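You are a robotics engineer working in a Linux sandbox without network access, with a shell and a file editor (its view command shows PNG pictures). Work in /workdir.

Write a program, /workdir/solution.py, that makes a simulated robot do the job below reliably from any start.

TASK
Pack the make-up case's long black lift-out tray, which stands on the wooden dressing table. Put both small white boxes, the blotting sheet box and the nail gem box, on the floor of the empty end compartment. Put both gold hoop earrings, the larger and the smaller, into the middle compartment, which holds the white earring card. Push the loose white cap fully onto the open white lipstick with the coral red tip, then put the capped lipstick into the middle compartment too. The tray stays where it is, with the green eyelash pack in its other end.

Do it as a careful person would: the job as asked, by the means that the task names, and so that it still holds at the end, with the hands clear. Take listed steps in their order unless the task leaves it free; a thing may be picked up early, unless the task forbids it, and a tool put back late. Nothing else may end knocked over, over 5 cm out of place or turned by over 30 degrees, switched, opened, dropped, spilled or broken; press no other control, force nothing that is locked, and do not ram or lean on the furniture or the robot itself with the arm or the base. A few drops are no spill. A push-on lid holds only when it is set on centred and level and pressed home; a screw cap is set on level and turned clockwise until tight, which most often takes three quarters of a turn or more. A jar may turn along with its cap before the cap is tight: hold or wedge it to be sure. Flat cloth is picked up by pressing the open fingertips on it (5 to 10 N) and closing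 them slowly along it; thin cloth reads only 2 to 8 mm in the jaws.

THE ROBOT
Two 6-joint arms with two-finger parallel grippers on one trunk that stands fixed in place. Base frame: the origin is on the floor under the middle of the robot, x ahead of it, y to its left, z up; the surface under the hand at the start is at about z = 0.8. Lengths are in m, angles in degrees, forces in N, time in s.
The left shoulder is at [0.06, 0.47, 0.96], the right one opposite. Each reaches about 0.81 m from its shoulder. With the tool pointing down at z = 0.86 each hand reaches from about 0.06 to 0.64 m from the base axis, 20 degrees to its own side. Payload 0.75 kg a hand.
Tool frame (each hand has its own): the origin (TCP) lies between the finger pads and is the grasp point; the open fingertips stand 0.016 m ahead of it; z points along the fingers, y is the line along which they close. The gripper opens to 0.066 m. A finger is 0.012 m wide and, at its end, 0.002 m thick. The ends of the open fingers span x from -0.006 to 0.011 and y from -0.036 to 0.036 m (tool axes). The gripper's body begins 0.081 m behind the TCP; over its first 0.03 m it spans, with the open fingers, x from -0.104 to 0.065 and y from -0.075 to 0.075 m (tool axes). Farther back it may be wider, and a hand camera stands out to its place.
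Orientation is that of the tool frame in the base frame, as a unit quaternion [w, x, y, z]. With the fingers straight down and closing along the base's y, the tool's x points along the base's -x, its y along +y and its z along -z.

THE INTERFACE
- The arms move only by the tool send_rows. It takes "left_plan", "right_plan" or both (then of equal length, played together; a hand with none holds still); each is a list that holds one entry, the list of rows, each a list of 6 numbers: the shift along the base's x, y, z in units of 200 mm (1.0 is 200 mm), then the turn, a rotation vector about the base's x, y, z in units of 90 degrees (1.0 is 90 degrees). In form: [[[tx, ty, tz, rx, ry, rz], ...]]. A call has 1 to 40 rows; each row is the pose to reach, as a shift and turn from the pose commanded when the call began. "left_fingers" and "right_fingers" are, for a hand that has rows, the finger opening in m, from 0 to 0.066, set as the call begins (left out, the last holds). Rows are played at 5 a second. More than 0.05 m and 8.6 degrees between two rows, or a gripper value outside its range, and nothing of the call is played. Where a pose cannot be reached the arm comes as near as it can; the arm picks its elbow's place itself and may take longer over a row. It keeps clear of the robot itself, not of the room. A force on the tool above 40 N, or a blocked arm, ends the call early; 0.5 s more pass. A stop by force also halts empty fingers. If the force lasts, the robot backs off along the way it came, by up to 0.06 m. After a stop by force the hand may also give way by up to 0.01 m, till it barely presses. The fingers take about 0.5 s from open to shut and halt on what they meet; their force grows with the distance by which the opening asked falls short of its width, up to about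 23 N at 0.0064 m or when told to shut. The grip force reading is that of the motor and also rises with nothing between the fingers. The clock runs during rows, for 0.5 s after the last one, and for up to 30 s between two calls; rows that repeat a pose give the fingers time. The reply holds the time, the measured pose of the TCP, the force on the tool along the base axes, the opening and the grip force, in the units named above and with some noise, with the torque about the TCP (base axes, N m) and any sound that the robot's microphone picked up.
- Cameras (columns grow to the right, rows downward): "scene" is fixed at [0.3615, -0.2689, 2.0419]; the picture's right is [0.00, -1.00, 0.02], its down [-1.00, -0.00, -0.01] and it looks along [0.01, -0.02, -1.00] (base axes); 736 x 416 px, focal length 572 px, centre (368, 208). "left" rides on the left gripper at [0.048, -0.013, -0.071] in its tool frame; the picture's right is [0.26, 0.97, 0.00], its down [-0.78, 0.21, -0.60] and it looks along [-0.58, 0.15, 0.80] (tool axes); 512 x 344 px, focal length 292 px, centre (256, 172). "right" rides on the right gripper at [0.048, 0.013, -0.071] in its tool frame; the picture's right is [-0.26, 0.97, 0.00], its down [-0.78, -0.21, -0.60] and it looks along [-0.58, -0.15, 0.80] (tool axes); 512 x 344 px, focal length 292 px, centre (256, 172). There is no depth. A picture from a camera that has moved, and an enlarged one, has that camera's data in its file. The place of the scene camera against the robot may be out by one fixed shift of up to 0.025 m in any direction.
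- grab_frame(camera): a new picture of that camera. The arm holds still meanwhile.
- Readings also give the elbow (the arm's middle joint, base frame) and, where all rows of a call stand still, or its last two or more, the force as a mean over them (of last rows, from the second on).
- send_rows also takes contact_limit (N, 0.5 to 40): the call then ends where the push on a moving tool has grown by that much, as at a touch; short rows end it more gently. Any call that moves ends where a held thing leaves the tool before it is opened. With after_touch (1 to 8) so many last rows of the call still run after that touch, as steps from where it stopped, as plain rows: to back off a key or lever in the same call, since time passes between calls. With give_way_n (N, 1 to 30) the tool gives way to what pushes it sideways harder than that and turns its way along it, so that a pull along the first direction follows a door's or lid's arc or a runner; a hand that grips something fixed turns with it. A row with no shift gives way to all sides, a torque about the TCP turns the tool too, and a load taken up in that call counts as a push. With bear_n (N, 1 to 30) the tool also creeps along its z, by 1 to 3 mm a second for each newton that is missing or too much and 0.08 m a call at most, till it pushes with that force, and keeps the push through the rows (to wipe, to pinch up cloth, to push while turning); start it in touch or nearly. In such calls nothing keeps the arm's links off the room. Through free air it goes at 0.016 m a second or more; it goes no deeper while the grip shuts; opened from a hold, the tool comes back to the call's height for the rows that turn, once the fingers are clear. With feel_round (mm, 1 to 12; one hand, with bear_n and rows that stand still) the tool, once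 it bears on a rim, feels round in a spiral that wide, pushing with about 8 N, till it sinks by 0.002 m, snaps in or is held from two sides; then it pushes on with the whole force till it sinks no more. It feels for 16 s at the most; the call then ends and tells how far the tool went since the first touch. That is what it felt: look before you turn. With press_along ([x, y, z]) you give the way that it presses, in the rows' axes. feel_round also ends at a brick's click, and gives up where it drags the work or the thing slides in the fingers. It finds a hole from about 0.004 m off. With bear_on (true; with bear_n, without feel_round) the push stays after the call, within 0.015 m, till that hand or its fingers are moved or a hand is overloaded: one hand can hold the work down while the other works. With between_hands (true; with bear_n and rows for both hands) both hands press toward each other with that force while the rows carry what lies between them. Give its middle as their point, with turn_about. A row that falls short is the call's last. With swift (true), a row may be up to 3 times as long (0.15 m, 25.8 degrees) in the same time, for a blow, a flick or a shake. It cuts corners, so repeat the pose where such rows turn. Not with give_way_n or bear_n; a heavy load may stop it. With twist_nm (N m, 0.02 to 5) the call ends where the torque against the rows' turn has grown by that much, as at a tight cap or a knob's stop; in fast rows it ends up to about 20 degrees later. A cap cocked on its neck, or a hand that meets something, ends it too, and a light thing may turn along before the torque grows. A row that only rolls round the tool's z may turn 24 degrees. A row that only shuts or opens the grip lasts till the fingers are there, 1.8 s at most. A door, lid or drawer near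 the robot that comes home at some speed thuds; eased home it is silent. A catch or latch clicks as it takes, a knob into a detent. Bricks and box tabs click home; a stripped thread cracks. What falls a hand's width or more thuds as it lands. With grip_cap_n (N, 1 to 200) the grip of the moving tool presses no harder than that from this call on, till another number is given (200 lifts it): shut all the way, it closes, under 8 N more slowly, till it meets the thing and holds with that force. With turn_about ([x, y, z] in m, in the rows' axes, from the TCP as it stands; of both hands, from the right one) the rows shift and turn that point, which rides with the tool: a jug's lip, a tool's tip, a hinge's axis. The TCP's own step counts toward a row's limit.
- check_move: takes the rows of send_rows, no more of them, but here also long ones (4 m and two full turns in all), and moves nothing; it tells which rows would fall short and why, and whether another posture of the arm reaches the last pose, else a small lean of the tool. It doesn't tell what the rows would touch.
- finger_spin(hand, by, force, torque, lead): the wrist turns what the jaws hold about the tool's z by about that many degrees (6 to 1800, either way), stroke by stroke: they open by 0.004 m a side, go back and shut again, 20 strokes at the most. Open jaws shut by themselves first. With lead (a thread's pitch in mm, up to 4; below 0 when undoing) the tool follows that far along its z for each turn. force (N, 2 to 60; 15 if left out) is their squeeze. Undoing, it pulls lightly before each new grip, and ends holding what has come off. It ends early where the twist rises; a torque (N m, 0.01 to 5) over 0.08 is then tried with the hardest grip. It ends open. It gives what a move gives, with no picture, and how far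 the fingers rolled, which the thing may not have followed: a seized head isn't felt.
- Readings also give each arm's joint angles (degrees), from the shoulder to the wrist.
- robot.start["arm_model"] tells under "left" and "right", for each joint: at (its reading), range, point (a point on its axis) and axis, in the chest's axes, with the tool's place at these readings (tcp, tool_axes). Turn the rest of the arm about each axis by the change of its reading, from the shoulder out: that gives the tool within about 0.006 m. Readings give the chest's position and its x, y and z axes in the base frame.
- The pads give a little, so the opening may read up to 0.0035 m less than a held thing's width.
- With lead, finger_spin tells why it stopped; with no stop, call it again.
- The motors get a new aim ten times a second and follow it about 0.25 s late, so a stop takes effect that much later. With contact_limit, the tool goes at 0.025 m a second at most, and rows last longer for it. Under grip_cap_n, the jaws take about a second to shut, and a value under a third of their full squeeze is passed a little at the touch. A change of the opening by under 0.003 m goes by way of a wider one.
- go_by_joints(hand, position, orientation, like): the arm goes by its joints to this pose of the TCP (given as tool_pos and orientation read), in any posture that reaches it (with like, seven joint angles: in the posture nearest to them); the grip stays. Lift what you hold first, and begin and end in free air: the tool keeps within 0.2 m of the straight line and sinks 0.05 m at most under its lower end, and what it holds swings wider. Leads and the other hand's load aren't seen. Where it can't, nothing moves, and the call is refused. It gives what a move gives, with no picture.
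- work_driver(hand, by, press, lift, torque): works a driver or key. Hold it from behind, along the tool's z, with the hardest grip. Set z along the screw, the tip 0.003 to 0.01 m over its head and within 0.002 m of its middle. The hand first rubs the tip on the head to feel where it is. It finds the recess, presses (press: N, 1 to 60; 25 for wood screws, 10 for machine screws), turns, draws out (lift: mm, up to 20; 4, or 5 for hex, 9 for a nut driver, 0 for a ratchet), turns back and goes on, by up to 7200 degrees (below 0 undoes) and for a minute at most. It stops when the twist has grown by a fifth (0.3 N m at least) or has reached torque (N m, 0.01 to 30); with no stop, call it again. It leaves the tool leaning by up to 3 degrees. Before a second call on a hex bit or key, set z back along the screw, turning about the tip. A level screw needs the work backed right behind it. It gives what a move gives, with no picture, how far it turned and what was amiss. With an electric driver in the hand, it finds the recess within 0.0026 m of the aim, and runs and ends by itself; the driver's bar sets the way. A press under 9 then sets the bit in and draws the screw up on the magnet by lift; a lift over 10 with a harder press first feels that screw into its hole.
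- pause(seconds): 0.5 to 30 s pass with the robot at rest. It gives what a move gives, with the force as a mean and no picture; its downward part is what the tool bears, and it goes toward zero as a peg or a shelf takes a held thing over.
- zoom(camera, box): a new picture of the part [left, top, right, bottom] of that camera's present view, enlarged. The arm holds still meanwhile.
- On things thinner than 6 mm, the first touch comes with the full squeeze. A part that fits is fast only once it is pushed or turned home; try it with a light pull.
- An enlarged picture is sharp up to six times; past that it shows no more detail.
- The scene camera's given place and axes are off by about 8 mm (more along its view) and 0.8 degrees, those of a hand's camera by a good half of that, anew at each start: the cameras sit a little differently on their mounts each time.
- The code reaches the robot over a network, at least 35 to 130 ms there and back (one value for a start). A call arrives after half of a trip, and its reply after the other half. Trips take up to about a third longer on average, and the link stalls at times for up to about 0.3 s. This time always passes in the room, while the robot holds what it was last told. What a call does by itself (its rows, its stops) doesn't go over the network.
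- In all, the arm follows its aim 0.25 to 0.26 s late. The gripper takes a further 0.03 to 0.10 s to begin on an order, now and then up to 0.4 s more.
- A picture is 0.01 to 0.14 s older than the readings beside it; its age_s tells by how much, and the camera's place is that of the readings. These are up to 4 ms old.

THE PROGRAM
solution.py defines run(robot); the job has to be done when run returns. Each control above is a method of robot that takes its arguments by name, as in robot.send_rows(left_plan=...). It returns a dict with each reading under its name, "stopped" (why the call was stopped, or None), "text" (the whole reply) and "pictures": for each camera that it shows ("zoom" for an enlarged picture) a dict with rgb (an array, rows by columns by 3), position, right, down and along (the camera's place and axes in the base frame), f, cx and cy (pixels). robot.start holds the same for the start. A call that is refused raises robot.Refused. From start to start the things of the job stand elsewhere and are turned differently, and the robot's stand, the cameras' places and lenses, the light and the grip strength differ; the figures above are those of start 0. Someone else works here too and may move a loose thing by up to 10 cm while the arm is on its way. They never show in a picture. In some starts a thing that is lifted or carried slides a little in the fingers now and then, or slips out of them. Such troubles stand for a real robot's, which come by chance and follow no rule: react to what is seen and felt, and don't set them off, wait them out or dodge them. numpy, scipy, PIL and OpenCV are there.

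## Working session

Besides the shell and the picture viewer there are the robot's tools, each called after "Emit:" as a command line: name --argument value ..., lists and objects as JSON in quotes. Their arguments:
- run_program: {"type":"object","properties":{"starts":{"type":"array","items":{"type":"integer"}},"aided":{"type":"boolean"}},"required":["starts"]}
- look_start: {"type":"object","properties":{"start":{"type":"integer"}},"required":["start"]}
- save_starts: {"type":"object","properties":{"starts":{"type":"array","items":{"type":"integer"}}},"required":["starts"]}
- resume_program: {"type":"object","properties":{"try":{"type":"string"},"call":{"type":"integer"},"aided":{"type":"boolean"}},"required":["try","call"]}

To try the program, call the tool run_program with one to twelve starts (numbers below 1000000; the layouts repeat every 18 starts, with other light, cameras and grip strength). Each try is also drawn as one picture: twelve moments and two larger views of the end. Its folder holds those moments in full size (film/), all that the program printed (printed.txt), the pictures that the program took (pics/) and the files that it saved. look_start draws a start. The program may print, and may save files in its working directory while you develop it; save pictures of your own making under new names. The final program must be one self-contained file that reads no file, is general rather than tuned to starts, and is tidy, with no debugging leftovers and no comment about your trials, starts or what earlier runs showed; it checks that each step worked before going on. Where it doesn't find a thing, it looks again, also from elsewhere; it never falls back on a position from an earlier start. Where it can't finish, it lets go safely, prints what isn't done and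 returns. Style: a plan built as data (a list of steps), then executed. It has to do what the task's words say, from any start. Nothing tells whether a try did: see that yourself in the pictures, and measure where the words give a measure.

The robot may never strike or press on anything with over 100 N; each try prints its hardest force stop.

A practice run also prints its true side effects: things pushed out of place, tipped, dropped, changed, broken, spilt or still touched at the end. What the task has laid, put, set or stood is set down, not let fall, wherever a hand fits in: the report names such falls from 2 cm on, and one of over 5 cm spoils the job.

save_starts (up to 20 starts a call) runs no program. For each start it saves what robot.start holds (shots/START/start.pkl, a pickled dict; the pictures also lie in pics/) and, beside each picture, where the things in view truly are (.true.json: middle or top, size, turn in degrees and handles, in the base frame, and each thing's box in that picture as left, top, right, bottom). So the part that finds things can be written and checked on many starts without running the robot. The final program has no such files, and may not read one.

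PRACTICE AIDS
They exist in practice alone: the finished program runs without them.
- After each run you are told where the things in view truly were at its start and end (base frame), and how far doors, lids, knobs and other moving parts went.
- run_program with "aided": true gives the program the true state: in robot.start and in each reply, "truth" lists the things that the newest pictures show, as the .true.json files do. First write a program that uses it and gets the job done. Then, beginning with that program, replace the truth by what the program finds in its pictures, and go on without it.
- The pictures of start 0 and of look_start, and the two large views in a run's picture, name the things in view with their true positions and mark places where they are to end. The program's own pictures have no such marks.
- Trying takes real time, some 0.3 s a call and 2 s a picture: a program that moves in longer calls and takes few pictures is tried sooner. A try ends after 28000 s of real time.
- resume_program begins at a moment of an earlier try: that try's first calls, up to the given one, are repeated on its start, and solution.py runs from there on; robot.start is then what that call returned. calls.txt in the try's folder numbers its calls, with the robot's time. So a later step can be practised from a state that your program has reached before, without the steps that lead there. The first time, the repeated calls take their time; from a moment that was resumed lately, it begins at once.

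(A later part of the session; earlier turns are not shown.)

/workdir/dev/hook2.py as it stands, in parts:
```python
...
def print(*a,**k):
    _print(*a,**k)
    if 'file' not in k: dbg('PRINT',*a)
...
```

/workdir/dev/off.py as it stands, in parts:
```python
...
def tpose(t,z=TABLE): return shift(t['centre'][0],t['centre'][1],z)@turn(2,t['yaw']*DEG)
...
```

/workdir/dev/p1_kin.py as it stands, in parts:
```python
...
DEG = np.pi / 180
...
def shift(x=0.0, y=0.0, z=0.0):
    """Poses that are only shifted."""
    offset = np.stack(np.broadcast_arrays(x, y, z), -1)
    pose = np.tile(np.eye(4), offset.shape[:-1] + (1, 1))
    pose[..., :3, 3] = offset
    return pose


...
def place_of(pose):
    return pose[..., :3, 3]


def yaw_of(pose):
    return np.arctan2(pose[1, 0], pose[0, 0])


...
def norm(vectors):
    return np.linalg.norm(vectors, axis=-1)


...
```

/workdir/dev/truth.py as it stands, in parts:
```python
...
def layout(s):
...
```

View /tmp/v.png

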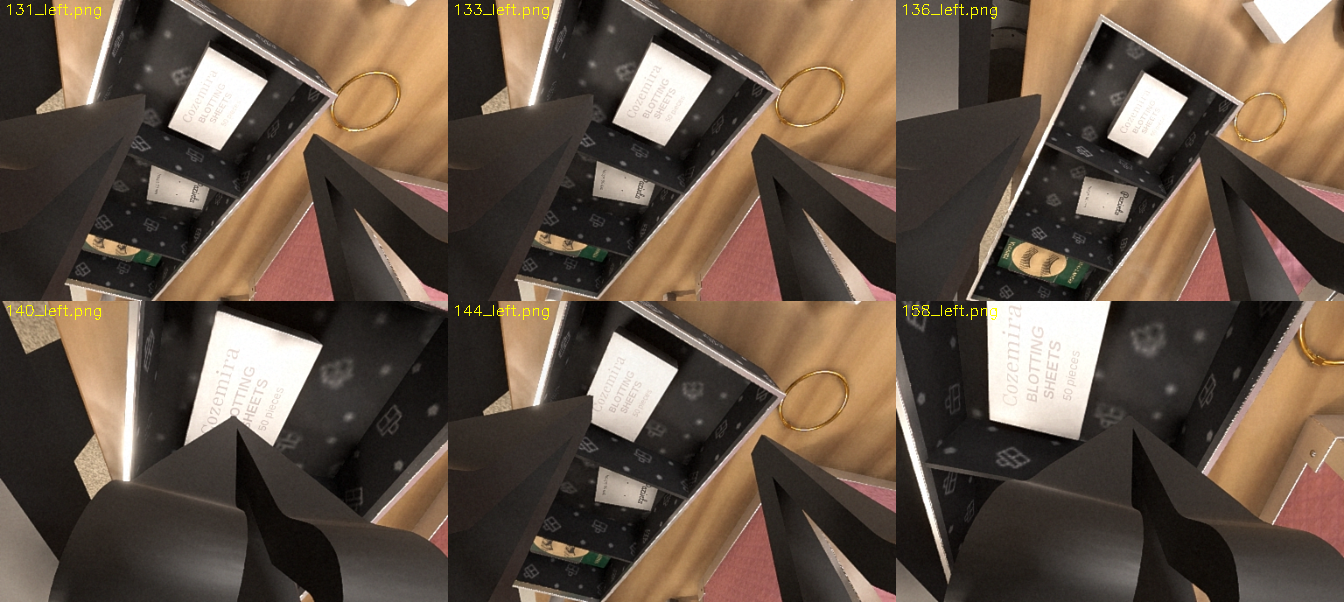

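Emit:
run_program --starts '[130,131,132,133,134,135,136,137,138,139]'

```text
start 130: the program ran to its end; ended at 449 s after 311 calls; force stops 0; side effects: none; picture: runs/039_start130/film.png
truly, at the start (base frame, m): blotting sheet box middle [0.255, 0.349, 0.811], turned 119.0 degrees; lift-out tray card compartment top [0.345, 0.058, 0.803], turned -82.0 degrees; nail gem box middle [0.341, 0.223, 0.811], turned 12.0 degrees; hoop earring middle [0.466, -0.424, 0.802], turned 179.0 degrees; lift-out tray jewellery compartment top [0.362, -0.06, 0.803], turned -82.0 degrees; hoop earring middle [0.579, 0.069, 0.802], turned -163.0 degrees; lipstick middle [0.231, -0.251, 0.833], turned 147.0 degrees; make-up case left latch middle [0.532, -0.134, 1.267], turned to -0.0 degrees (shut 0.0, open 120.0); lift-out tray middle [0.362, -0.06, 0.826], turned -82.0 degrees; earring card middle [0.39, -0.056, 0.803], turned -68.0 degrees; false eyelash pack middle [0.379, -0.178, 0.812], turned -80.0 degrees; lipstick cap middle [0.27, -0.3, 0.823], turned -90.0 degrees; make-up case plain lid middle [0.672, -0.229, 1.139], turned to -0.0 degrees (shut 0.0, open 92.0); bronzer compact lid middle [0.54, 0.2, 0.813], turned to -0.0 degrees (shut 0.0, open 120.0); bronzer compact middle [0.54, 0.2, 0.804], turned -90.0 degrees; make-up case handle lid middle [0.672, -0.032, 1.14], turned to -0.0 degrees (shut 0.0, open 92.0)
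truly, at the end (base frame, m): blotting sheet box middle [0.386, 0.065, 0.814], turned 99.0 degrees; lift-out tray card compartment top [0.343, 0.058, 0.803], turned -81.0 degrees; nail gem box middle [0.322, 0.056, 0.814], turned -81.0 degrees; hoop earring middle [0.386, -0.065, 0.808], turned -95.0 degrees; lift-out tray jewellery compartment top [0.361, -0.06, 0.803], turned -81.0 degrees; hoop earring middle [0.38, -0.039, 0.805], turned -126.0 degrees; lipstick middle [0.325, -0.086, 0.836], turned 170.0 degrees; lipstick cap middle [0.325, -0.086, 0.853], turned -81.0 degrees; false eyelash pack middle [0.379, -0.178, 0.812], turned -80.0 degrees; lift-out tray middle [0.361, -0.06, 0.826], turned -81.0 degrees; earring card middle [0.39, -0.055, 0.803], turned -68.0 degrees
truly, parts that move: make-up case left latch turns from 0 (shut) to 120 (open) degrees: -0 at the start, -0 to -0 on the way, -0 at the end; make-up case plain lid turns from 0 (shut) to 92 (open) degrees: -0 at the start, -0 to -0 on the way, -0 at the end; bronzer compact lid turns from 0 (shut) to 120 (open) degrees: -0 at the start, -0 to -0 on the way, -0 at the end; make-up case handle lid turns from 0 (shut) to 92 (open) degrees: -0 at the start, -0 to -0 on the way, -0 at the end; make-up case handle turns from 0 (shut) to 88 (open) degrees: 0 at the start, 0 to 0 on the way, 0 at the end; straightener arm turns from 0 (shut) to 7 (open) degrees: -0 at the start, -0 to -0 on the way, -0 at the end
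While trying to put the first box into the end compartment: the first box isn't seen where it was.
The tray is packed.

start 131: the program ran to its end; ended at 446 s after 300 calls; force stops 0; side effects: none; picture: runs/039_start131/film.png
truly, at the start (base frame, m): blotting sheet box middle [0.306, 0.246, 0.811], turned 114.0 degrees; lift-out tray card compartment top [0.35, 0.019, 0.803], turned -90.0 degrees; nail gem box middle [0.388, 0.141, 0.811], turned 106.0 degrees; hoop earring middle [0.443, -0.516, 0.802], turned -104.0 degrees; lift-out tray jewellery compartment top [0.35, -0.1, 0.803], turned -90.0 degrees; hoop earring middle [0.477, 0.06, 0.802], turned 86.0 degrees; lipstick middle [0.298, -0.389, 0.833], turned 104.0 degrees; lift-out tray middle [0.35, -0.1, 0.826], turned -90.0 degrees; false eyelash pack middle [0.35, -0.219, 0.812], turned -88.0 degrees; earring card middle [0.378, -0.1, 0.803], turned -76.0 degrees; lipstick cap middle [0.27, -0.35, 0.823], turned -90.0 degrees; make-up case left latch middle [0.532, -0.184, 1.267], turned to -0.0 degrees (shut 0.0, open 120.0); bronzer compact lid middle [0.54, 0.15, 0.813], turned to -0.0 degrees (shut 0.0, open 120.0); bronzer compact middle [0.54, 0.15, 0.804], turned -90.0 degrees; make-up case upper plain-side tray middle [0.672, -0.243, 1.045], slid to 0.0 (shut 0.0, open 0.115); make-up case plain lid middle [0.672, -0.279, 1.139], turned to -0.0 degrees (shut 0.0, open 92.0)
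truly, at the end (base frame, m): blotting sheet box middle [0.392, 0.02, 0.814], turned 90.0 degrees; lift-out tray card compartment top [0.348, 0.019, 0.803], turned -90.0 degrees; nail gem box middle [0.328, 0.022, 0.814], turned 91.0 degrees; hoop earring middle [0.377, -0.087, 0.805], turned 32.0 degrees; lift-out tray jewellery compartment top [0.349, -0.1, 0.803], turned -90.0 degrees; hoop earring middle [0.373, -0.113, 0.808], turned 119.0 degrees; lipstick middle [0.311, -0.123, 0.836], turned 148.0 degrees; lipstick cap middle [0.311, -0.123, 0.853], turned -61.0 degrees; false eyelash pack middle [0.35, -0.219, 0.812], turned -88.0 degrees; lift-out tray middle [0.349, -0.1, 0.826], turned -90.0 degrees; earring card middle [0.377, -0.1, 0.803], turned -76.0 degrees
truly, parts that move: make-up case left latch turns from 0 (shut) to 120 (open) degrees: -0 at the start, -0 to -0 on the way, -0 at the end; bronzer compact lid turns from 0 (shut) to 120 (open) degrees: -0 at the start, -0 to -0 on the way, -0 at the end; make-up case upper plain-side tray slides from 0 (shut) to 115 (open) mm: 0 at the start, 0 to 0 on the way, 0 at the end; make-up case plain lid turns from 0 (shut) to 92 (open) degrees: -0 at the start, -0 to -0 on the way, -0 at the end; make-up case handle lid turns from 0 (shut) to 92 (open) degrees: -0 at the start, -0 to -0 on the way, -0 at the end; straightener arm turns from 0 (shut) to 7 (open) degrees: -0 at the start, -0 to -0 on the way, -0 at the end
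The tray is packed.

start 132: the program ran to its end; ended at 541 s after 373 calls; force stops 0; side effects: none; picture: runs/039_start132/film.png
truly, at the start (base frame, m): blotting sheet box middle [0.32, 0.193, 0.811], turned -85.0 degrees; lift-out tray card compartment top [0.297, -0.166, 0.803], turned 76.0 degrees; nail gem box middle [0.389, 0.304, 0.811], turned 1.0 degrees; hoop earring middle [0.572, -0.403, 0.802], turned -89.0 degrees; lift-out tray jewellery compartment top [0.326, -0.05, 0.803], turned 76.0 degrees; hoop earring middle [0.525, 0.088, 0.802], turned 171.0 degrees; lipstick middle [0.408, -0.293, 0.833], turned 37.0 degrees; false eyelash pack middle [0.355, 0.065, 0.812], turned 78.0 degrees; lift-out tray middle [0.326, -0.05, 0.826], turned 76.0 degrees; earring card middle [0.299, -0.043, 0.803], turned 90.0 degrees; make-up case left latch middle [0.532, -0.134, 1.267], turned to -0.0 degrees (shut 0.0, open 120.0); lipstick cap middle [0.27, -0.3, 0.823], turned -90.0 degrees; bronzer compact lid middle [0.54, 0.2, 0.813], turned to -0.0 degrees (shut 0.0, open 120.0); bronzer compact middle [0.54, 0.2, 0.804], turned -90.0 degrees; make-up case handle lid middle [0.672, -0.032, 1.14], turned to -0.0 degrees (shut 0.0, open 92.0); make-up case plain lid middle [0.672, -0.229, 1.139], turned to -0.0 degrees (shut 0.0, open 92.0)
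truly, at the end (base frame, m): blotting sheet box middle [0.336, -0.178, 0.814], turned -105.0 degrees; lift-out tray card compartment top [0.294, -0.165, 0.803], turned 75.0 degrees; nail gem box middle [0.274, -0.16, 0.814], turned 76.0 degrees; hoop earring middle [0.305, -0.033, 0.808], turned -13.0 degrees; lift-out tray jewellery compartment top [0.324, -0.05, 0.803], turned 75.0 degrees; hoop earring middle [0.296, -0.054, 0.805], turned 161.0 degrees; lipstick middle [0.355, -0.083, 0.836], turned 68.0 degrees; lipstick cap middle [0.355, -0.083, 0.853], turned 138.0 degrees; earring card middle [0.297, -0.043, 0.803], turned 89.0 degrees; lift-out tray middle [0.324, -0.05, 0.826], turned 75.0 degrees; false eyelash pack middle [0.354, 0.065, 0.812], turned 77.0 degrees
truly, parts that move: make-up case left latch turns from 0 (shut) to 120 (open) degrees: -0 at the start, -0 to -0 on the way, -0 at the end; bronzer compact lid turns from 0 (shut) to 120 (open) degrees: -0 at the start, -0 to -0 on the way, -0 at the end; make-up case handle lid turns from 0 (shut) to 92 (open) degrees: -0 at the start, -0 to -0 on the way, -0 at the end; make-up case plain lid turns from 0 (shut) to 92 (open) degrees: -0 at the start, -0 to -0 on the way, -0 at the end; blusher compact lid turns from 0 (shut) to 120 (open) degrees: -0 at the start, -0 to -0 on the way, -0 at the end
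The tray is packed.

start 133: the program ran to its end; ended at 414 s after 273 calls; force stops 0; side effects: none; picture: runs/039_start133/film.png
truly, at the start (base frame, m): blotting sheet box middle [0.376, 0.755, 0.811], turned -16.0 degrees; nail gem box middle [0.451, 0.847, 0.811], turned 170.0 degrees; hoop earring middle [0.609, 0.208, 0.802], turned -53.0 degrees; hoop earring middle [0.559, 0.633, 0.802], turned -94.0 degrees; lipstick middle [0.392, 0.213, 0.833], turned -6.0 degrees; make-up case left latch middle [0.582, 0.416, 1.267], turned to -0.0 degrees (shut 0.0, open 120.0); foundation jar lid middle [0.63, -0.491, 0.847], turned -75.0 degrees; foundation jar middle [0.63, -0.491, 0.828], turned -75.0 degrees; perfume bottle cap middle [0.652, -0.602, 0.859], turned -75.0 degrees; lip balm pot lid middle [0.649, -0.537, 0.821], turned -80.0 degrees; hair cream tube middle [0.713, -0.543, 0.967], turned -72.0 degrees; lip balm pot middle [0.649, -0.537, 0.811], turned -80.0 degrees; lift-out tray middle [0.331, 0.512, 0.826], turned 91.0 degrees; perfume bottle middle [0.652, -0.602, 0.831], turned -75.0 degrees; cologne bottle cap middle [0.737, -0.478, 0.902], turned -70.0 degrees; eyeliner pot lid middle [0.703, -0.451, 0.827], turned -75.0 degrees
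truly, at the end (base frame, m): blotting sheet box middle [0.311, 0.395, 0.814], turned -89.0 degrees; lift-out tray card compartment top [0.331, 0.393, 0.803], turned 91.0 degrees; nail gem box middle [0.374, 0.394, 0.814], turned 91.0 degrees; hoop earring middle [0.306, 0.526, 0.808], turned -105.0 degrees; lift-out tray jewellery compartment top [0.329, 0.512, 0.803], turned 91.0 degrees; hoop earring middle [0.306, 0.502, 0.805], turned -152.0 degrees; lipstick middle [0.367, 0.489, 0.836], turned 55.0 degrees
truly, parts that move: make-up case left latch turns from 0 (shut) to 120 (open) degrees: -0 at the start, -0 to -0 on the way, -0 at the end; make-up case upper plain-side tray slides from 0 (shut) to 115 (open) mm: 0 at the start, 0 to 0 on the way, 0 at the end; make-up case handle lid turns from 0 (shut) to 92 (open) degrees: -0 at the start, -0 to -0 on the way, -0 at the end; bronzer compact lid turns from 0 (shut) to 120 (open) degrees: -0 at the start, -0 to -0 on the way, -0 at the end; make-up case plain lid turns from 0 (shut) to 92 (open) degrees: -0 at the start, -0 to -0 on the way, -0 at the end
The tray is packed.

start 134: the program ran to its end; ended at 493 s after 313 calls; force stops 0; side effects: none; picture: runs/039_start134/film.png
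truly, at the start (base frame, m): blotting sheet box middle [0.335, 0.186, 0.811], turned 16.0 degrees; lift-out tray card compartment top [0.4, 0.019, 0.803], turned -90.0 degrees; nail gem box middle [0.486, 0.197, 0.811], turned -88.0 degrees; hoop earring middle [0.4, -0.454, 0.802], turned -104.0 degrees; lift-out tray jewellery compartment top [0.4, -0.1, 0.803], turned -90.0 degrees; hoop earring middle [0.579, 0.058, 0.802], turned -17.0 degrees; lipstick middle [0.467, -0.469, 0.833], turned -149.0 degrees; lift-out tray middle [0.4, -0.1, 0.826], turned -90.0 degrees; lipstick cap middle [0.32, -0.35, 0.823], turned -90.0 degrees; earring card middle [0.428, -0.1, 0.803], turned -76.0 degrees; make-up case left latch middle [0.582, -0.184, 1.267], turned to -0.0 degrees (shut 0.0, open 120.0); false eyelash pack middle [0.4, -0.219, 0.812], turned -88.0 degrees; make-up case plain lid middle [0.722, -0.279, 1.139], turned to -0.0 degrees (shut 0.0, open 92.0); make-up case upper plain-side tray middle [0.722, -0.243, 1.045], slid to 0.0 (shut 0.0, open 0.115); bronzer compact lid middle [0.59, 0.15, 0.813], turned to -0.0 degrees (shut 0.0, open 120.0); bronzer compact middle [0.59, 0.15, 0.804], turned -90.0 degrees
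truly, at the end (base frame, m): blotting sheet box middle [0.381, 0.018, 0.814], turned -89.0 degrees; lift-out tray card compartment top [0.401, 0.02, 0.803], turned -89.0 degrees; nail gem box middle [0.444, 0.016, 0.814], turned -90.0 degrees; hoop earring middle [0.428, -0.085, 0.805], turned 23.0 degrees; lift-out tray jewellery compartment top [0.403, -0.099, 0.803], turned -89.0 degrees; hoop earring middle [0.423, -0.113, 0.808], turned -93.0 degrees; lipstick middle [0.37, -0.127, 0.836], turned -104.0 degrees; lipstick cap middle [0.37, -0.127, 0.853], turned -76.0 degrees; false eyelash pack middle [0.402, -0.218, 0.812], turned -88.0 degrees; lift-out tray middle [0.403, -0.099, 0.826], turned -89.0 degrees; earring card middle [0.438, -0.088, 0.803], turned -89.0 degrees
truly, parts that move: make-up case left latch turns from 0 (shut) to 120 (open) degrees: -0 at the start, -0 to -0 on the way, -0 at the end; make-up case plain lid turns from 0 (shut) to 92 (open) degrees: -0 at the start, -0 to -0 on the way, -0 at the end; make-up case upper plain-side tray slides from 0 (shut) to 115 (open) mm: 0 at the start, 0 to 0.3 on the way, 0.3 at the end; bronzer compact lid turns from 0 (shut) to 120 (open) degrees: -0 at the start, -0 to -0 on the way, -0 at the end; make-up case handle lid turns from 0 (shut) to 92 (open) degrees: -0 at the start, -0 to -0 on the way, -0 at the end; straightener arm turns from 0 (shut) to 7 (open) degrees: -0 at the start, -0 to -0 on the way, -0 at the end; make-up case lower handle-side tray slides from 0 (shut) to 115 (open) mm: 0 at the start, 0 to 0 on the way, 0 at the end
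While trying to put the first box into the end compartment: the first box isn't seen where it was.
The tray is packed.

start 135: the program ran to its end; ended at 486 s after 345 calls; force stops 0; side effects: none; picture: runs/039_start135/film.png
truly, at the start (base frame, m): blotting sheet box middle [0.321, 0.243, 0.811], turned 178.0 degrees; lift-out tray card compartment top [0.317, -0.161, 0.803], turned 89.0 degrees; nail gem box middle [0.342, 0.356, 0.811], turned 153.0 degrees; hoop earring middle [0.439, -0.336, 0.802], turned 64.0 degrees; lift-out tray jewellery compartment top [0.318, -0.042, 0.803], turned 89.0 degrees; hoop earring middle [0.435, 0.195, 0.802], turned -106.0 degrees; lipstick middle [0.348, -0.366, 0.833], turned 14.0 degrees; false eyelash pack middle [0.319, 0.077, 0.812], turned 91.0 degrees; lift-out tray middle [0.318, -0.042, 0.826], turned 89.0 degrees; earring card middle [0.29, -0.042, 0.803], turned 103.0 degrees; lipstick cap middle [0.27, -0.25, 0.823], turned -90.0 degrees; make-up case plain lid middle [0.672, -0.179, 1.139], turned to -0.0 degrees (shut 0.0, open 92.0); make-up case left latch middle [0.532, -0.084, 1.267], turned to -0.0 degrees (shut 0.0, open 120.0); bronzer compact lid middle [0.54, 0.25, 0.813], turned to -0.0 degrees (shut 0.0, open 120.0); bronzer compact middle [0.54, 0.25, 0.804], turned -90.0 degrees; make-up case handle lid middle [0.672, 0.018, 1.14], turned to -0.0 degrees (shut 0.0, open 92.0)
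truly, at the end (base frame, m): blotting sheet box middle [0.359, -0.161, 0.814], turned 89.0 degrees; lift-out tray card compartment top [0.315, -0.161, 0.803], turned 89.0 degrees; nail gem box middle [0.295, -0.158, 0.814], turned 89.0 degrees; hoop earring middle [0.294, -0.029, 0.808], turned 137.0 degrees; lift-out tray jewellery compartment top [0.317, -0.042, 0.803], turned 89.0 degrees; hoop earring middle [0.294, -0.051, 0.805], turned 134.0 degrees; lipstick middle [0.355, -0.065, 0.836], turned 58.0 degrees; earring card middle [0.29, -0.043, 0.803], turned 103.0 degrees; lipstick cap middle [0.355, -0.065, 0.853], turned -90.0 degrees; false eyelash pack middle [0.319, 0.077, 0.812], turned 91.0 degrees; lift-out tray middle [0.317, -0.042, 0.826], turned 89.0 degrees
truly, parts that move: make-up case plain lid turns from 0 (shut) to 92 (open) degrees: -0 at the start, -0 to -0 on the way, -0 at the end; make-up case left latch turns from 0 (shut) to 120 (open) degrees: -0 at the start, -0 to -0 on the way, -0 at the end; bronzer compact lid turns from 0 (shut) to 120 (open) degrees: -0 at the start, -0 to -0 on the way, -0 at the end; make-up case handle lid turns from 0 (shut) to 92 (open) degrees: -0 at the start, -0 to -0 on the way, -0 at the end
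The tray is packed.

start 136: the program ran to its end; ended at 509 s after 345 calls; force stops 0; side effects: none; picture: runs/039_start136/film.png
truly, at the start (base frame, m): blotting sheet box middle [0.33, 0.244, 0.811], turned 31.0 degrees; lift-out tray card compartment top [0.36, 0.038, 0.803], turned -109.0 degrees; nail gem box middle [0.445, 0.191, 0.811], turned -100.0 degrees; hoop earring middle [0.507, -0.386, 0.802], turned -41.0 degrees; lift-out tray jewellery compartment top [0.321, -0.075, 0.803], turned -109.0 degrees; hoop earring middle [0.528, 0.091, 0.802], turned 47.0 degrees; lipstick middle [0.447, -0.303, 0.833], turned -148.0 degrees; lift-out tray middle [0.321, -0.075, 0.826], turned -109.0 degrees; make-up case left latch middle [0.532, -0.134, 1.267], turned to -0.0 degrees (shut 0.0, open 120.0); earring card middle [0.347, -0.084, 0.803], turned -95.0 degrees; lipstick cap middle [0.27, -0.3, 0.823], turned -90.0 degrees; false eyelash pack middle [0.282, -0.188, 0.812], turned -107.0 degrees; make-up case plain lid middle [0.672, -0.229, 1.139], turned to -0.0 degrees (shut 0.0, open 92.0); make-up case upper plain-side tray middle [0.672, -0.193, 1.045], slid to 0.0 (shut 0.0, open 0.115); bronzer compact lid middle [0.54, 0.2, 0.813], turned to -0.0 degrees (shut 0.0, open 120.0); bronzer compact middle [0.54, 0.2, 0.804], turned -90.0 degrees
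truly, at the end (base frame, m): blotting sheet box middle [0.314, 0.05, 0.814], turned -108.0 degrees; lift-out tray card compartment top [0.357, 0.04, 0.803], turned -108.0 degrees; nail gem box middle [0.375, 0.033, 0.814], turned -109.0 degrees; hoop earring middle [0.345, -0.07, 0.808], turned -123.0 degrees; lift-out tray jewellery compartment top [0.32, -0.074, 0.803], turned -108.0 degrees; hoop earring middle [0.34, -0.091, 0.805], turned 57.0 degrees; lipstick middle [0.274, -0.086, 0.836], turned 29.0 degrees; lipstick cap middle [0.274, -0.086, 0.853], turned -123.0 degrees; false eyelash pack middle [0.283, -0.186, 0.812], turned -106.0 degrees; lift-out tray middle [0.32, -0.074, 0.826], turned -108.0 degrees; earring card middle [0.346, -0.083, 0.803], turned -95.0 degrees
truly, parts that move: make-up case left latch turns from 0 (shut) to 120 (open) degrees: -0 at the start, -0 to -0 on the way, -0 at the end; make-up case plain lid turns from 0 (shut) to 92 (open) degrees: -0 at the start, -0 to -0 on the way, -0 at the end; make-up case upper plain-side tray slides from 0 (shut) to 115 (open) mm: 0 at the start, 0 to 0 on the way, 0 at the end; bronzer compact lid turns from 0 (shut) to 120 (open) degrees: -0 at the start, -0 to -0 on the way, -0 at the end; make-up case handle lid turns from 0 (shut) to 92 (open) degrees: -0 at the start, -0 to -0 on the way, -0 at the end; make-up case handle turns from 0 (shut) to 88 (open) degrees: 0 at the start, 0 to 0 on the way, 0 at the end
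While trying to push the first box aside: the first box isn't seen where it was.
The tray is packed.

start 137: the program ran to its end; ended at 443 s after 310 calls; force stops 0; side effects: none; picture: runs/039_start137/film.png
truly, at the start (base frame, m): blotting sheet box middle [0.448, 0.368, 0.811], turned -52.0 degrees; lift-out tray card compartment top [0.409, 0.082, 0.803], turned -102.0 degrees; nail gem box middle [0.458, 0.241, 0.811], turned 177.0 degrees; hoop earring middle [0.489, -0.292, 0.802], turned -10.0 degrees; lift-out tray jewellery compartment top [0.385, -0.035, 0.803], turned -102.0 degrees; hoop earring middle [0.591, 0.123, 0.802], turned -165.0 degrees; lipstick middle [0.387, -0.388, 0.833], turned -147.0 degrees; false eyelash pack middle [0.361, -0.152, 0.812], turned -100.0 degrees; lift-out tray middle [0.385, -0.035, 0.826], turned -102.0 degrees; earring card middle [0.412, -0.041, 0.803], turned -88.0 degrees; eyeshadow palette lid middle [0.656, -0.142, 1.052], turned to -0.0 degrees (shut 0.0, open 120.0); make-up case left latch middle [0.582, -0.084, 1.267], turned to -0.0 degrees (shut 0.0, open 120.0); make-up case plain lid middle [0.722, -0.179, 1.139], turned to -0.0 degrees (shut 0.0, open 92.0); make-up case middle [0.722, -0.082, 0.965], turned 0.0 degrees; make-up case handle lid middle [0.722, 0.018, 1.14], turned to -0.0 degrees (shut 0.0, open 92.0); bronzer compact lid middle [0.59, 0.25, 0.813], turned to -0.0 degrees (shut 0.0, open 120.0)
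truly, at the end (base frame, m): blotting sheet box middle [0.39, 0.088, 0.814], turned -102.0 degrees; lift-out tray card compartment top [0.408, 0.082, 0.803], turned -101.0 degrees; nail gem box middle [0.45, 0.071, 0.814], turned 79.0 degrees; hoop earring middle [0.407, -0.05, 0.808], turned -38.0 degrees; lift-out tray jewellery compartment top [0.385, -0.035, 0.803], turned -101.0 degrees; hoop earring middle [0.416, -0.026, 0.805], turned -173.0 degrees; lipstick middle [0.344, -0.049, 0.836], turned -113.0 degrees; lipstick cap middle [0.344, -0.049, 0.853], turned -87.0 degrees; false eyelash pack middle [0.361, -0.152, 0.812], turned -99.0 degrees; lift-out tray middle [0.385, -0.035, 0.826], turned -101.0 degrees; earring card middle [0.414, -0.04, 0.803], turned -87.0 degrees
truly, parts that move: eyeshadow palette lid turns from 0 (shut) to 120 (open) degrees: -0 at the start, -0 to -0 on the way, -0 at the end; make-up case left latch turns from 0 (shut) to 120 (open) degrees: -0 at the start, -0 to -0 on the way, -0 at the end; make-up case plain lid turns from 0 (shut) to 92 (open) degrees: -0 at the start, -0 to -0 on the way, -0 at the end; make-up case handle lid turns from 0 (shut) to 92 (open) degrees: -0 at the start, -0 to -0 on the way, -0 at the end; bronzer compact lid turns from 0 (shut) to 120 (open) degrees: -0 at the start, -0 to -0 on the way, -0 at the end; straightener arm turns from 0 (shut) to 7 (open) degrees: -0 at the start, -0 to -0 on the way, -0 at the end
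While trying to put the first hoop into the middle compartment: the first hoop isn't seen where it was.
The tray is packed.

start 138: the program ran to its end; ended at 477 s after 309 calls; force stops 0; side effects: none; picture: runs/039_start138/film.png
truly, at the start (base frame, m): blotting sheet box middle [0.372, 0.252, 0.811], turned -60.0 degrees; lift-out tray card compartment top [0.375, 0.031, 0.803], turned -94.0 degrees; nail gem box middle [0.479, 0.189, 0.811], turned 33.0 degrees; hoop earring middle [0.645, -0.345, 0.802], turned -28.0 degrees; lift-out tray jewellery compartment top [0.367, -0.088, 0.803], turned -94.0 degrees; hoop earring middle [0.527, 0.074, 0.802], turned -61.0 degrees; lipstick middle [0.315, -0.385, 0.833], turned -59.0 degrees; lipstick cap middle [0.32, -0.3, 0.823], turned -90.0 degrees; false eyelash pack middle [0.359, -0.207, 0.812], turned -92.0 degrees; lift-out tray middle [0.367, -0.088, 0.826], turned -94.0 degrees; earring card middle [0.395, -0.09, 0.803], turned -80.0 degrees; make-up case left latch middle [0.582, -0.134, 1.267], turned to -0.0 degrees (shut 0.0, open 120.0); bronzer compact lid middle [0.59, 0.2, 0.813], turned to -0.0 degrees (shut 0.0, open 120.0); bronzer compact middle [0.59, 0.2, 0.804], turned -90.0 degrees; make-up case upper handle-side tray middle [0.722, -0.068, 1.045], slid to 0.0 (shut 0.0, open 0.115); make-up case plain lid middle [0.722, -0.229, 1.139], turned to -0.0 degrees (shut 0.0, open 92.0)
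truly, at the end (base frame, m): blotting sheet box middle [0.417, 0.026, 0.814], turned -93.0 degrees; lift-out tray card compartment top [0.373, 0.031, 0.803], turned -93.0 degrees; nail gem box middle [0.353, 0.033, 0.814], turned -94.0 degrees; hoop earring middle [0.386, -0.102, 0.805], turned -127.0 degrees; lift-out tray jewellery compartment top [0.366, -0.088, 0.803], turned -93.0 degrees; hoop earring middle [0.391, -0.078, 0.808], turned -33.0 degrees; lipstick middle [0.327, -0.108, 0.836], turned -46.0 degrees; lipstick cap middle [0.327, -0.108, 0.853], turned -107.0 degrees; false eyelash pack middle [0.359, -0.207, 0.812], turned -92.0 degrees; lift-out tray middle [0.366, -0.088, 0.826], turned -93.0 degrees; earring card middle [0.395, -0.089, 0.803], turned -80.0 degrees
truly, parts that move: make-up case left latch turns from 0 (shut) to 120 (open) degrees: -0 at the start, -0 to -0 on the way, -0 at the end; bronzer compact lid turns from 0 (shut) to 120 (open) degrees: -0 at the start, -0 to -0 on the way, -0 at the end; make-up case upper handle-side tray slides from 0 (shut) to 115 (open) mm: 0 at the start, 0 to 0 on the way, 0 at the end; make-up case plain lid turns from 0 (shut) to 92 (open) degrees: -0 at the start, -0 to -0 on the way, -0 at the end; make-up case handle lid turns from 0 (shut) to 92 (open) degrees: -0 at the start, -0 to -0 on the way, -0 at the end
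The tray is packed.

start 139: the program ran to its end; ended at 421 s after 290 calls; force stops 0; side effects: none; picture: runs/039_start139/film.png
truly, at the start (base frame, m): blotting sheet box middle [0.319, 0.188, 0.811], turned -11.0 degrees; lift-out tray card compartment top [0.35, 0.039, 0.803], turned -91.0 degrees; nail gem box middle [0.427, 0.18, 0.811], turned -178.0 degrees; hoop earring middle [0.614, -0.471, 0.802], turned -24.0 degrees; lift-out tray jewellery compartment top [0.347, -0.08, 0.803], turned -91.0 degrees; hoop earring middle [0.498, 0.017, 0.802], turned -12.0 degrees; lipstick middle [0.35, -0.501, 0.833], turned 130.0 degrees; lift-out tray middle [0.347, -0.08, 0.826], turned -91.0 degrees; earring card middle [0.375, -0.081, 0.803], turned -77.0 degrees; false eyelash pack middle [0.344, -0.199, 0.812], turned -89.0 degrees; make-up case left latch middle [0.582, -0.184, 1.267], turned to -0.0 degrees (shut 0.0, open 120.0); lipstick cap middle [0.32, -0.35, 0.823], turned -90.0 degrees; bronzer compact lid middle [0.59, 0.15, 0.813], turned to -0.0 degrees (shut 0.0, open 120.0); bronzer compact middle [0.59, 0.15, 0.804], turned -90.0 degrees; make-up case plain lid middle [0.722, -0.279, 1.139], turned to -0.0 degrees (shut 0.0, open 92.0)
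truly, at the end (base frame, m): blotting sheet box middle [0.328, 0.04, 0.814], turned -91.0 degrees; lift-out tray card compartment top [0.348, 0.039, 0.803], turned -91.0 degrees; nail gem box middle [0.391, 0.038, 0.814], turned 89.0 degrees; hoop earring middle [0.373, -0.071, 0.805], turned 33.0 degrees; lift-out tray jewellery compartment top [0.346, -0.08, 0.803], turned -91.0 degrees; hoop earring middle [0.37, -0.094, 0.808], turned -31.0 degrees; lipstick middle [0.308, -0.104, 0.836], turned -173.0 degrees; lipstick cap middle [0.308, -0.104, 0.853], turned -70.0 degrees; false eyelash pack middle [0.344, -0.199, 0.812], turned -89.0 degrees; lift-out tray middle [0.346, -0.08, 0.826], turned -91.0 degrees; earring card middle [0.374, -0.081, 0.803], turned -77.0 degrees
truly, parts that move: make-up case left latch turns from 0 (shut) to 120 (open) degrees: -0 at the start, -0 to -0 on the way, -0 at the end; bronzer compact lid turns from 0 (shut) to 120 (open) degrees: -0 at the start, -0 to -0 on the way, -0 at the end; make-up case plain lid turns from 0 (shut) to 92 (open) degrees: -0 at the start, -0 to -0 on the way, -0 at the end; make-up case upper handle-side tray slides from 0 (shut) to 115 (open) mm: 0 at the start, 0 to 0 on the way, 0 at the end; make-up case handle lid turns from 0 (shut) to 92 (open) degrees: -0 at the start, -0 to -0 on the way, -0 at the end
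The tray is packed.
```

```bash
cd /workdir/runs; python -c "
import cv2,glob,numpy as np
f=sorted(glob.glob('039_start133/pics/*_left.png'))[-2:]
g=sorted(glob.glob('039_start134/pics/*_left.png')+glob.glob('039_start134/pics/*_right.png'),key=lambda x:x.split('/')[-1])
print([x.split('/')[-1][:-4] for x in g if int(x.split('/')[-1][:3])>190])
im=[cv2.resize(cv2.imread(x),(512,344)) for x in f]
for i,x in zip(im,f): cv2.putText(i,x[4:],(4,14),0,.5,(0,255,255),1)
cv2.imwrite('/tmp/v.png',np.hstack(im))"
```

```text
['194_right', '209_right', '211_right', '214_right', '235_right', '238_left', '240_left', '244_left', '259_left', '262_right', '265_right', '285_right', '288_right', '290_right', '292_right', '304_right', '309_right', '335_right', '337_right', '341_left', '344_right', '346_right', '348_right', '350_right', '352_right']
```

View /tmp/v.png

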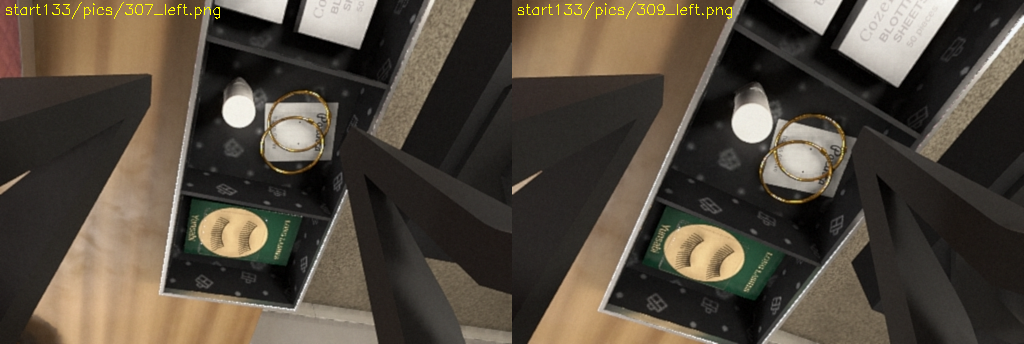

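View /workdir/runs/039_start134/film.png

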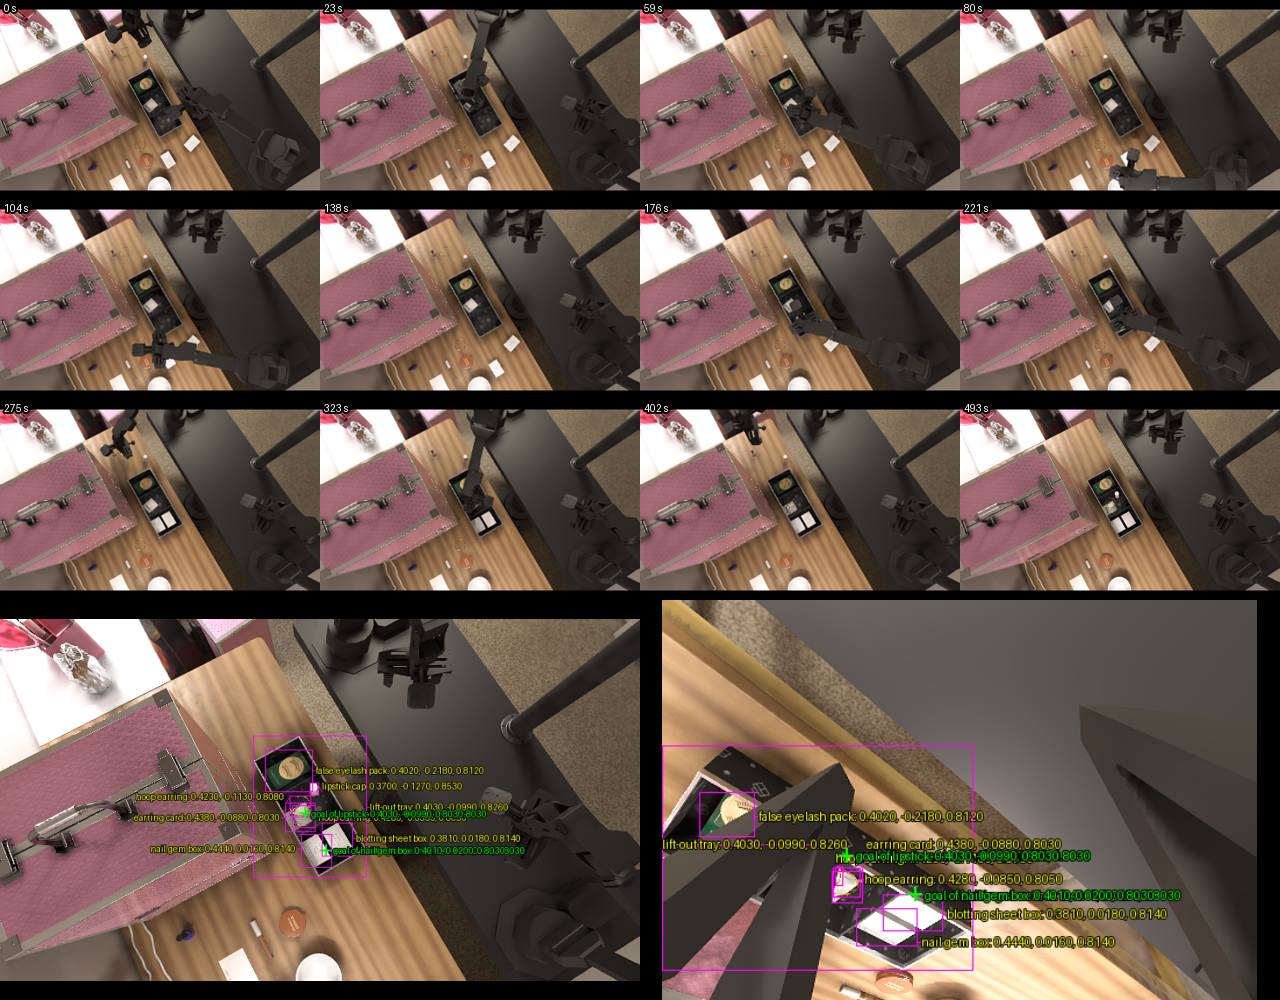

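```bash
cd /workdir/runs/039_start134; ls film; python -c "
import cv2,glob,numpy as np
fs=sorted(glob.glob('film/*'))
a=cv2.imread(fs[0]); print(a.shape)
g=lambda x: cv2.cvtColor(cv2.imread(x),cv2.COLOR_BGR2GRAY).astype('f4')
h,w=a.shape[:2]; roi=(slice(int(h*.33),int(h*.8)),slice(0,int(w*.3)))
for x in fs[1:]:
    if g(x).shape==(h,w): print(x,np.round(cv2.phaseCorrelate(g(fs[0])[roi],g(x)[roi])[0],2))
f=['211_right','235_right','265_right','285_right','304_right','352_right']
im=[cv2.resize(cv2.imread('pics/%s.png'%x),(448,301)) for x in f]
for i,x in zip(im,f): cv2.putText(i,x,(4,14),0,.5,(0,255,255),1)
cv2.imwrite('/tmp/v.png',np.vstack([np.hstack(im[:3]),np.hstack(im[3:])]))"
```

```text
00_0s.png
01_23s.png
02_59s.png
03_80s.png
04_104s.png
05_138s.png
06_176s.png
07_221s.png
08_275s.png
09_323s.png
10_402s.png
11_493s.png
(400, 640, 3)
film/01_23s.png [-0.05  0.05]
film/02_59s.png [-0.03  0.05]
film/03_80s.png [-0.04  0.05]
film/04_104s.png [-0.04  0.05]
film/05_138s.png [-0.04  0.05]
film/06_176s.png [-0.05  0.06]
film/07_221s.png [-0.05  0.05]
film/08_275s.png [-0.04  0.06]
film/09_323s.png [-0.04  0.06]
film/10_402s.png [-0.04  0.06]
film/11_493s.png [-0.01  1.8 ]
```

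View /tmp/v.png

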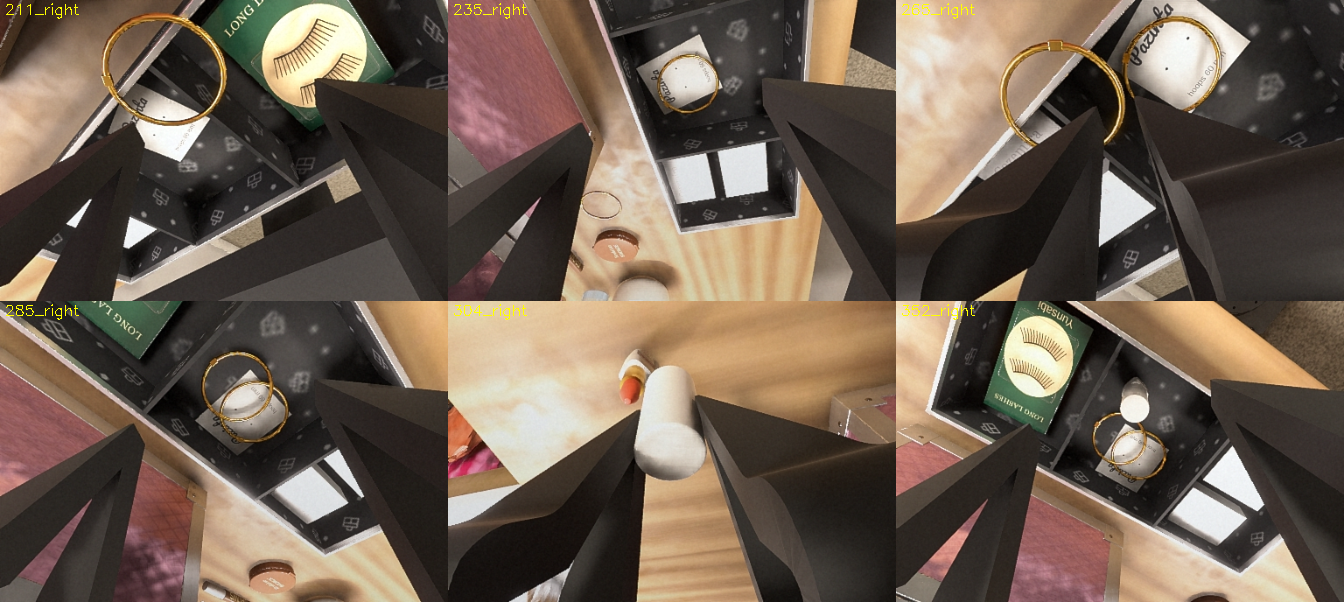

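```bash
cd /workdir/runs; cat > ../dev/t_case.py <<'E'
import cv2,glob,sys,numpy as np
def load(x): return cv2.imread(x)
for d in sorted(sum((glob.glob('/workdir/runs/%s_*'%r) for r in sys.argv[1:]),[])):
    fs=sorted(glob.glob(d+'/film/*')); ims=[load(x) for x in fs]; a=ims[0].astype('f4')+10
    pink=cv2.GaussianBlur(np.log(a)@np.array([4,-8,4],'f4'),(0,0),3)>np.median(np.log(a)@np.array([4,-8,4],'f4'))+.8
    n,lab,st,_=cv2.connectedComponentsWithStats(cv2.morphologyEx(pink.astype('u1'),cv2.MORPH_CLOSE,np.ones((15,15))))
    m=(lab==1+st[1:,4].argmax()).astype('u1'); g=[cv2.cvtColor(i,cv2.COLOR_BGR2GRAY) for i in ims]
    p=cv2.goodFeaturesToTrack(g[0],60,.02,5,mask=m); out=[]
    for x in g[1:]:
        q,ok,_=cv2.calcOpticalFlowPyrLK(g[0],x,p,None,winSize=(11,11),maxLevel=1); out.append(np.median(np.linalg.norm(q-p,axis=-1)))
    print(d.split('/')[-1],np.round(out,1) if max(out)>.25 else 'still',end=' | ')
E
python ../dev/t_case.py 031 035 038 039; echo; sed -n '262,313p' 039_start134/calls.txt | awk '{printf "%s:%s:%s ",$1,$2,substr($4,1,1)}'
```

```text
031_start100 [1.  1.1 1.1 1.1 1.1 1.1 1.1 1.1 1.  1.  0.1] | 031_start101 [1.9 1.9 1.9 1.9 1.9 1.9 1.9 1.9 1.9 5.  4.2] | 031_start102 [0.8 0.9 0.9 0.9 0.9 0.9 0.9 0.9 0.8 1.  0. ] | 031_start103 [1.2 1.2 1.2 1.2 1.2 1.2 1.2 1.2 1.2 1.2 0. ] | 031_start104 [1.4 1.4 1.5 1.5 1.4 1.4 1.5 1.4 1.5 1.6 0. ] | 031_start105 [4.8 3.7 4.6 2.6 1.8 2.4 3.  3.  3.  1.8 0.3] | 031_start106 [0.8 0.7 0.7 0.7 0.7 0.8 0.8 0.7 0.7 0.7 0.1] | 031_start107 [0.4 0.4 0.4 0.4 0.4 0.4 0.4 0.4 0.4 0.4 0. ] | 031_start108 still | 031_start109 [0.5 0.5 0.5 0.5 0.5 0.5 0.5 0.4 0.5 0.5 0. ] | 035_start110 [1.1 1.  1.1 1.1 1.1 1.1 1.1 1.1 1.  1.  0. ] | 035_start111 [2.  1.8 1.6 4.8 3.5 3.3 2.2 5.  4.9 5.5 0.4] | 035_start112 [1.4 1.4 1.4 1.4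 1.4 1.3 1.4 1.4 1.4 1.4 0.2] | 035_start113 [0.6 0.6 0.6 0.6 0.6 0.6 0.6 0.6 0.6 0.6 0. ] | 035_start114 [0.4 0.4 0.4 0.4 0.4 0.4 0.4 0.4 0.4 0.4 0. ] | 035_start115 [1.5 1.5 1.5 1.5 1.5 1.5 1.5 1.5 1.5 1.5 0. ] | 035_start116 [0.9 0.9 0.9 0.9 0.9 0.9 0.9 0.9 0.9 0.9 0. ] | 035_start117 [1.6 1.6 1.5 1.5 1.5 1.5 1.5 1.6 1.5 1.6 0. ] | 035_start118 [1.1 1.1 1.1 1.1 1.1 1.  1.  1.1 1.1 1.1 0. ] | 035_start119 [1.  1.  1.  1.  1.  1.  1.  1.  1.  1.1 0. ] | 038_start120 [2.2 2.2 2.2 2.2 2.2 2.2 2.2 2.2 2.2 2.4 0.1] | 038_start121 [1.2 1.2 1.2 1.2 1.1 1.2 1.2 1.2 1.3 1.2 0. ] | 038_start122 [0.6 0.6 0.6 0.6 0.6 0.6 0.6 0.6 0.6 0.6 0. ] | 038_start123 [2.1 2.  2.1 2.1 2.2 2.2 2.  1.8 2.  2.2 0.3] | 038_start124 [1.6 1.5 1.7 1.6 1.7 1.6 1.7 1.7 1.7 1.6 0.1] | 038_start125 [1. 1. 1. 1. 1. 1. 1. 1. 1. 1. 0.] | 038_start126 [1. 1. 1. 1. 1. 1. 1. 1. 1. 1. 0.] | 038_start127 [0.8 0.8 0.7 0.8 0.8 0.8 0.7 0.7 0.8 0.8 0.1] | 038_start128 [0.4 0.4 0.4 0.4 0.4 0.4 0.4 0.4 0.4 0.4 0. ] | 038_start129 [1.  1.  1.  1.  1.  1.  1.  1.  1.  1.3 0.1] | 039_start130 [1.4 1.4 1.4 1.4 1.4 1.4 1.4 1.4 1.3 1.4 0. ] | 039_start131 [0.4 0.4 0.4 0.4 0.4 0.4 0.4 0.4 0.4 0.4 0. ] | 039_start132 [1.8 1.9 1.9 1.9 1.9 1.8 1.9 1.9 1.8 1.6 0.1] | 039_start133 [1.1 1.2 1.2 1.2 1.  1.1 1.1 1.1 1.1 1.2 0. ] | 039_start134 [0.7 0.8 0.8 0.8 0.7 0.8 0.8 0.8 0.8 0.8 2.4] | 039_start135 [1.8 1.8 1.8 1.8 1.8 1.8 1.8 1.8 1.8 1.8 0. ] | 039_start136 [2.3 2.  2.1 2.  2.  2.  2.  2.  2.3 2.3 0. ] | 039_start137 [0.8 0.8 0.8 0.8 0.8 0.8 0.8 0.8 0.8 0.8 0. ] | 039_start138 [0.9 1.  1.  1.  1.  1.  1.  0.9 0.9 0.9 0. ] | 039_start139 [0.6 0.6 0.6 0.6 0.6 0.6 0.6 0.6 0.6 0.6 0. ] | 
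262:415.5:s 263:417.0:s 264:419.1:s 265:421.2:s 266:421.4:z 267:421.6:g 268:424.6:s 269:425.8:s 270:427.1:s 271:427.2:g 272:429.9:s 273:431.1:s 274:432.4:s 275:433.7:s 276:434.9:s 277:438.4:s 278:440.2:s 279:441.6:s 280:441.7:z 281:443.1:s 282:443.2:z 283:446.5:s 284:447.9:s 285:449.2:s 286:450.4:s 287:451.6:s 288:452.9:s 289:454.1:s 290:455.3:s 291:456.6:s 292:458.4:s 293:460.5:s 294:461.5:s 295:462.9:s 296:463.0:g 297:465.8:s 298:466.0:g 299:469.3:s 300:473.6:s 301:473.7:g 302:478.7:s 303:481.4:s 304:481.5:g 305:484.1:s 306:484.2:g 307:486.0:s 308:486.1:g 309:488.4:s 310:488.5:g 311:490.3:s 312:490.4:g 313:493.1:s 
```

```bash
cd /workdir/dev; cat truth.py | head -20; cat > t_case2.py <<'E'
from off import *
from truth import *
import json
for f in sorted(glob.glob('/workdir/runs/03[024]_*/log.pkl')+glob.glob('/workdir/runs/028_*/log.pkl')):
    s=int(f.split('start')[1].split('/')[0]); T=layout(s%18); case=tpose(T['case'])@shift(z=.2275)
    L=pickle.load(open(f,'rb')); M=[k['meta'] for n,k,r in L if isinstance(k,dict) and 'meta' in k]
    m=M[-1]; tr=m['truth'].get('lift-out tray'); off=place_of(m['things']['tray'])[:2]-tr['centre'][:2]
    d=place_of(m['case'])[:2]-place_of(case)[:2]-off
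    print(f.split('/')[-2][4:],s%18,(d*1e3).round(),'%.0f'%((yaw_of(m['case'])-yaw_of(case)+np.pi/4)%(np.pi/2)/DEG-45),end=' | ')
print(); print(layout(8)['case'])
E
python t_case2.py
```

```text
import json,pickle,numpy as np
def layout(s):
    T={}
    for c in ('scene','left','right'):
        for x in json.load(open(f'/workdir/shots/{s}/pics/000_{c}.true.json'))['things']:
            n=x['name']
            if n=='hoop earring': n='hoop%d'%round(x['size'][0]*1000)
            T[n]=x
    if 'lipstick cap' not in T: 
        l=T['make-up case left latch']['centre']; T['lipstick cap']={'centre':[l[0]-.262,l[1]-.166,.823],'yaw':0}
    c=T['lipstick cap']['centre']; T['case']={'centre':[c[0]+.402,c[1]+.168,.965],'yaw':0}
    return T
def start(s): return pickle.load(open(f'/workdir/shots/{s}/start.pkl','rb'))
start22 4 [-6.  6.] 3 | start34 16 [-22.  10.] 1 | start39 3 [14.  4.] -0 | start42 6 [-8. 11.] 2 | start44 8 [6. 2.] -0 | start45 9 [15.  3.] -0 | start47 11 [7. 1.] 0 | start48 12 [7. 9.] 1 | start49 13 [25.  3.] 1 | start50 14 [ 11. -14.] -2 | start22 4 [-8.  7.] 3 | start29 11 [11. -1.] -1 | start33 15 [0. 1.] 1 | start34 16 [-17.  11.] 1 | start36 0 [18. -7.] -0 | start39 3 [18.  7.] -0 | start40 4 [-5. -2.] 0 | start43 7 [-8. -5.] -3 | start46 10 [2. 1.] 3 | start50 14 [13. -4.] -1 | start101 11 [27. -8.] 4 | start101 11 [34. -5.] 3 | start22 4 [-7.  8.] 3 | start26 8 [-10.  -7.] -1 | start30 12 [0. 7.] 1 | start32 14 [-5. -4.] -0 | start35 17 [-6. -2.] 0 | start39 3 [16.  4.] -0 | start43 7 [-7.  1.] -3 | 
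{'centre': [0.722, -0.18199999999999997, 0.965], 'yaw': 0}
```

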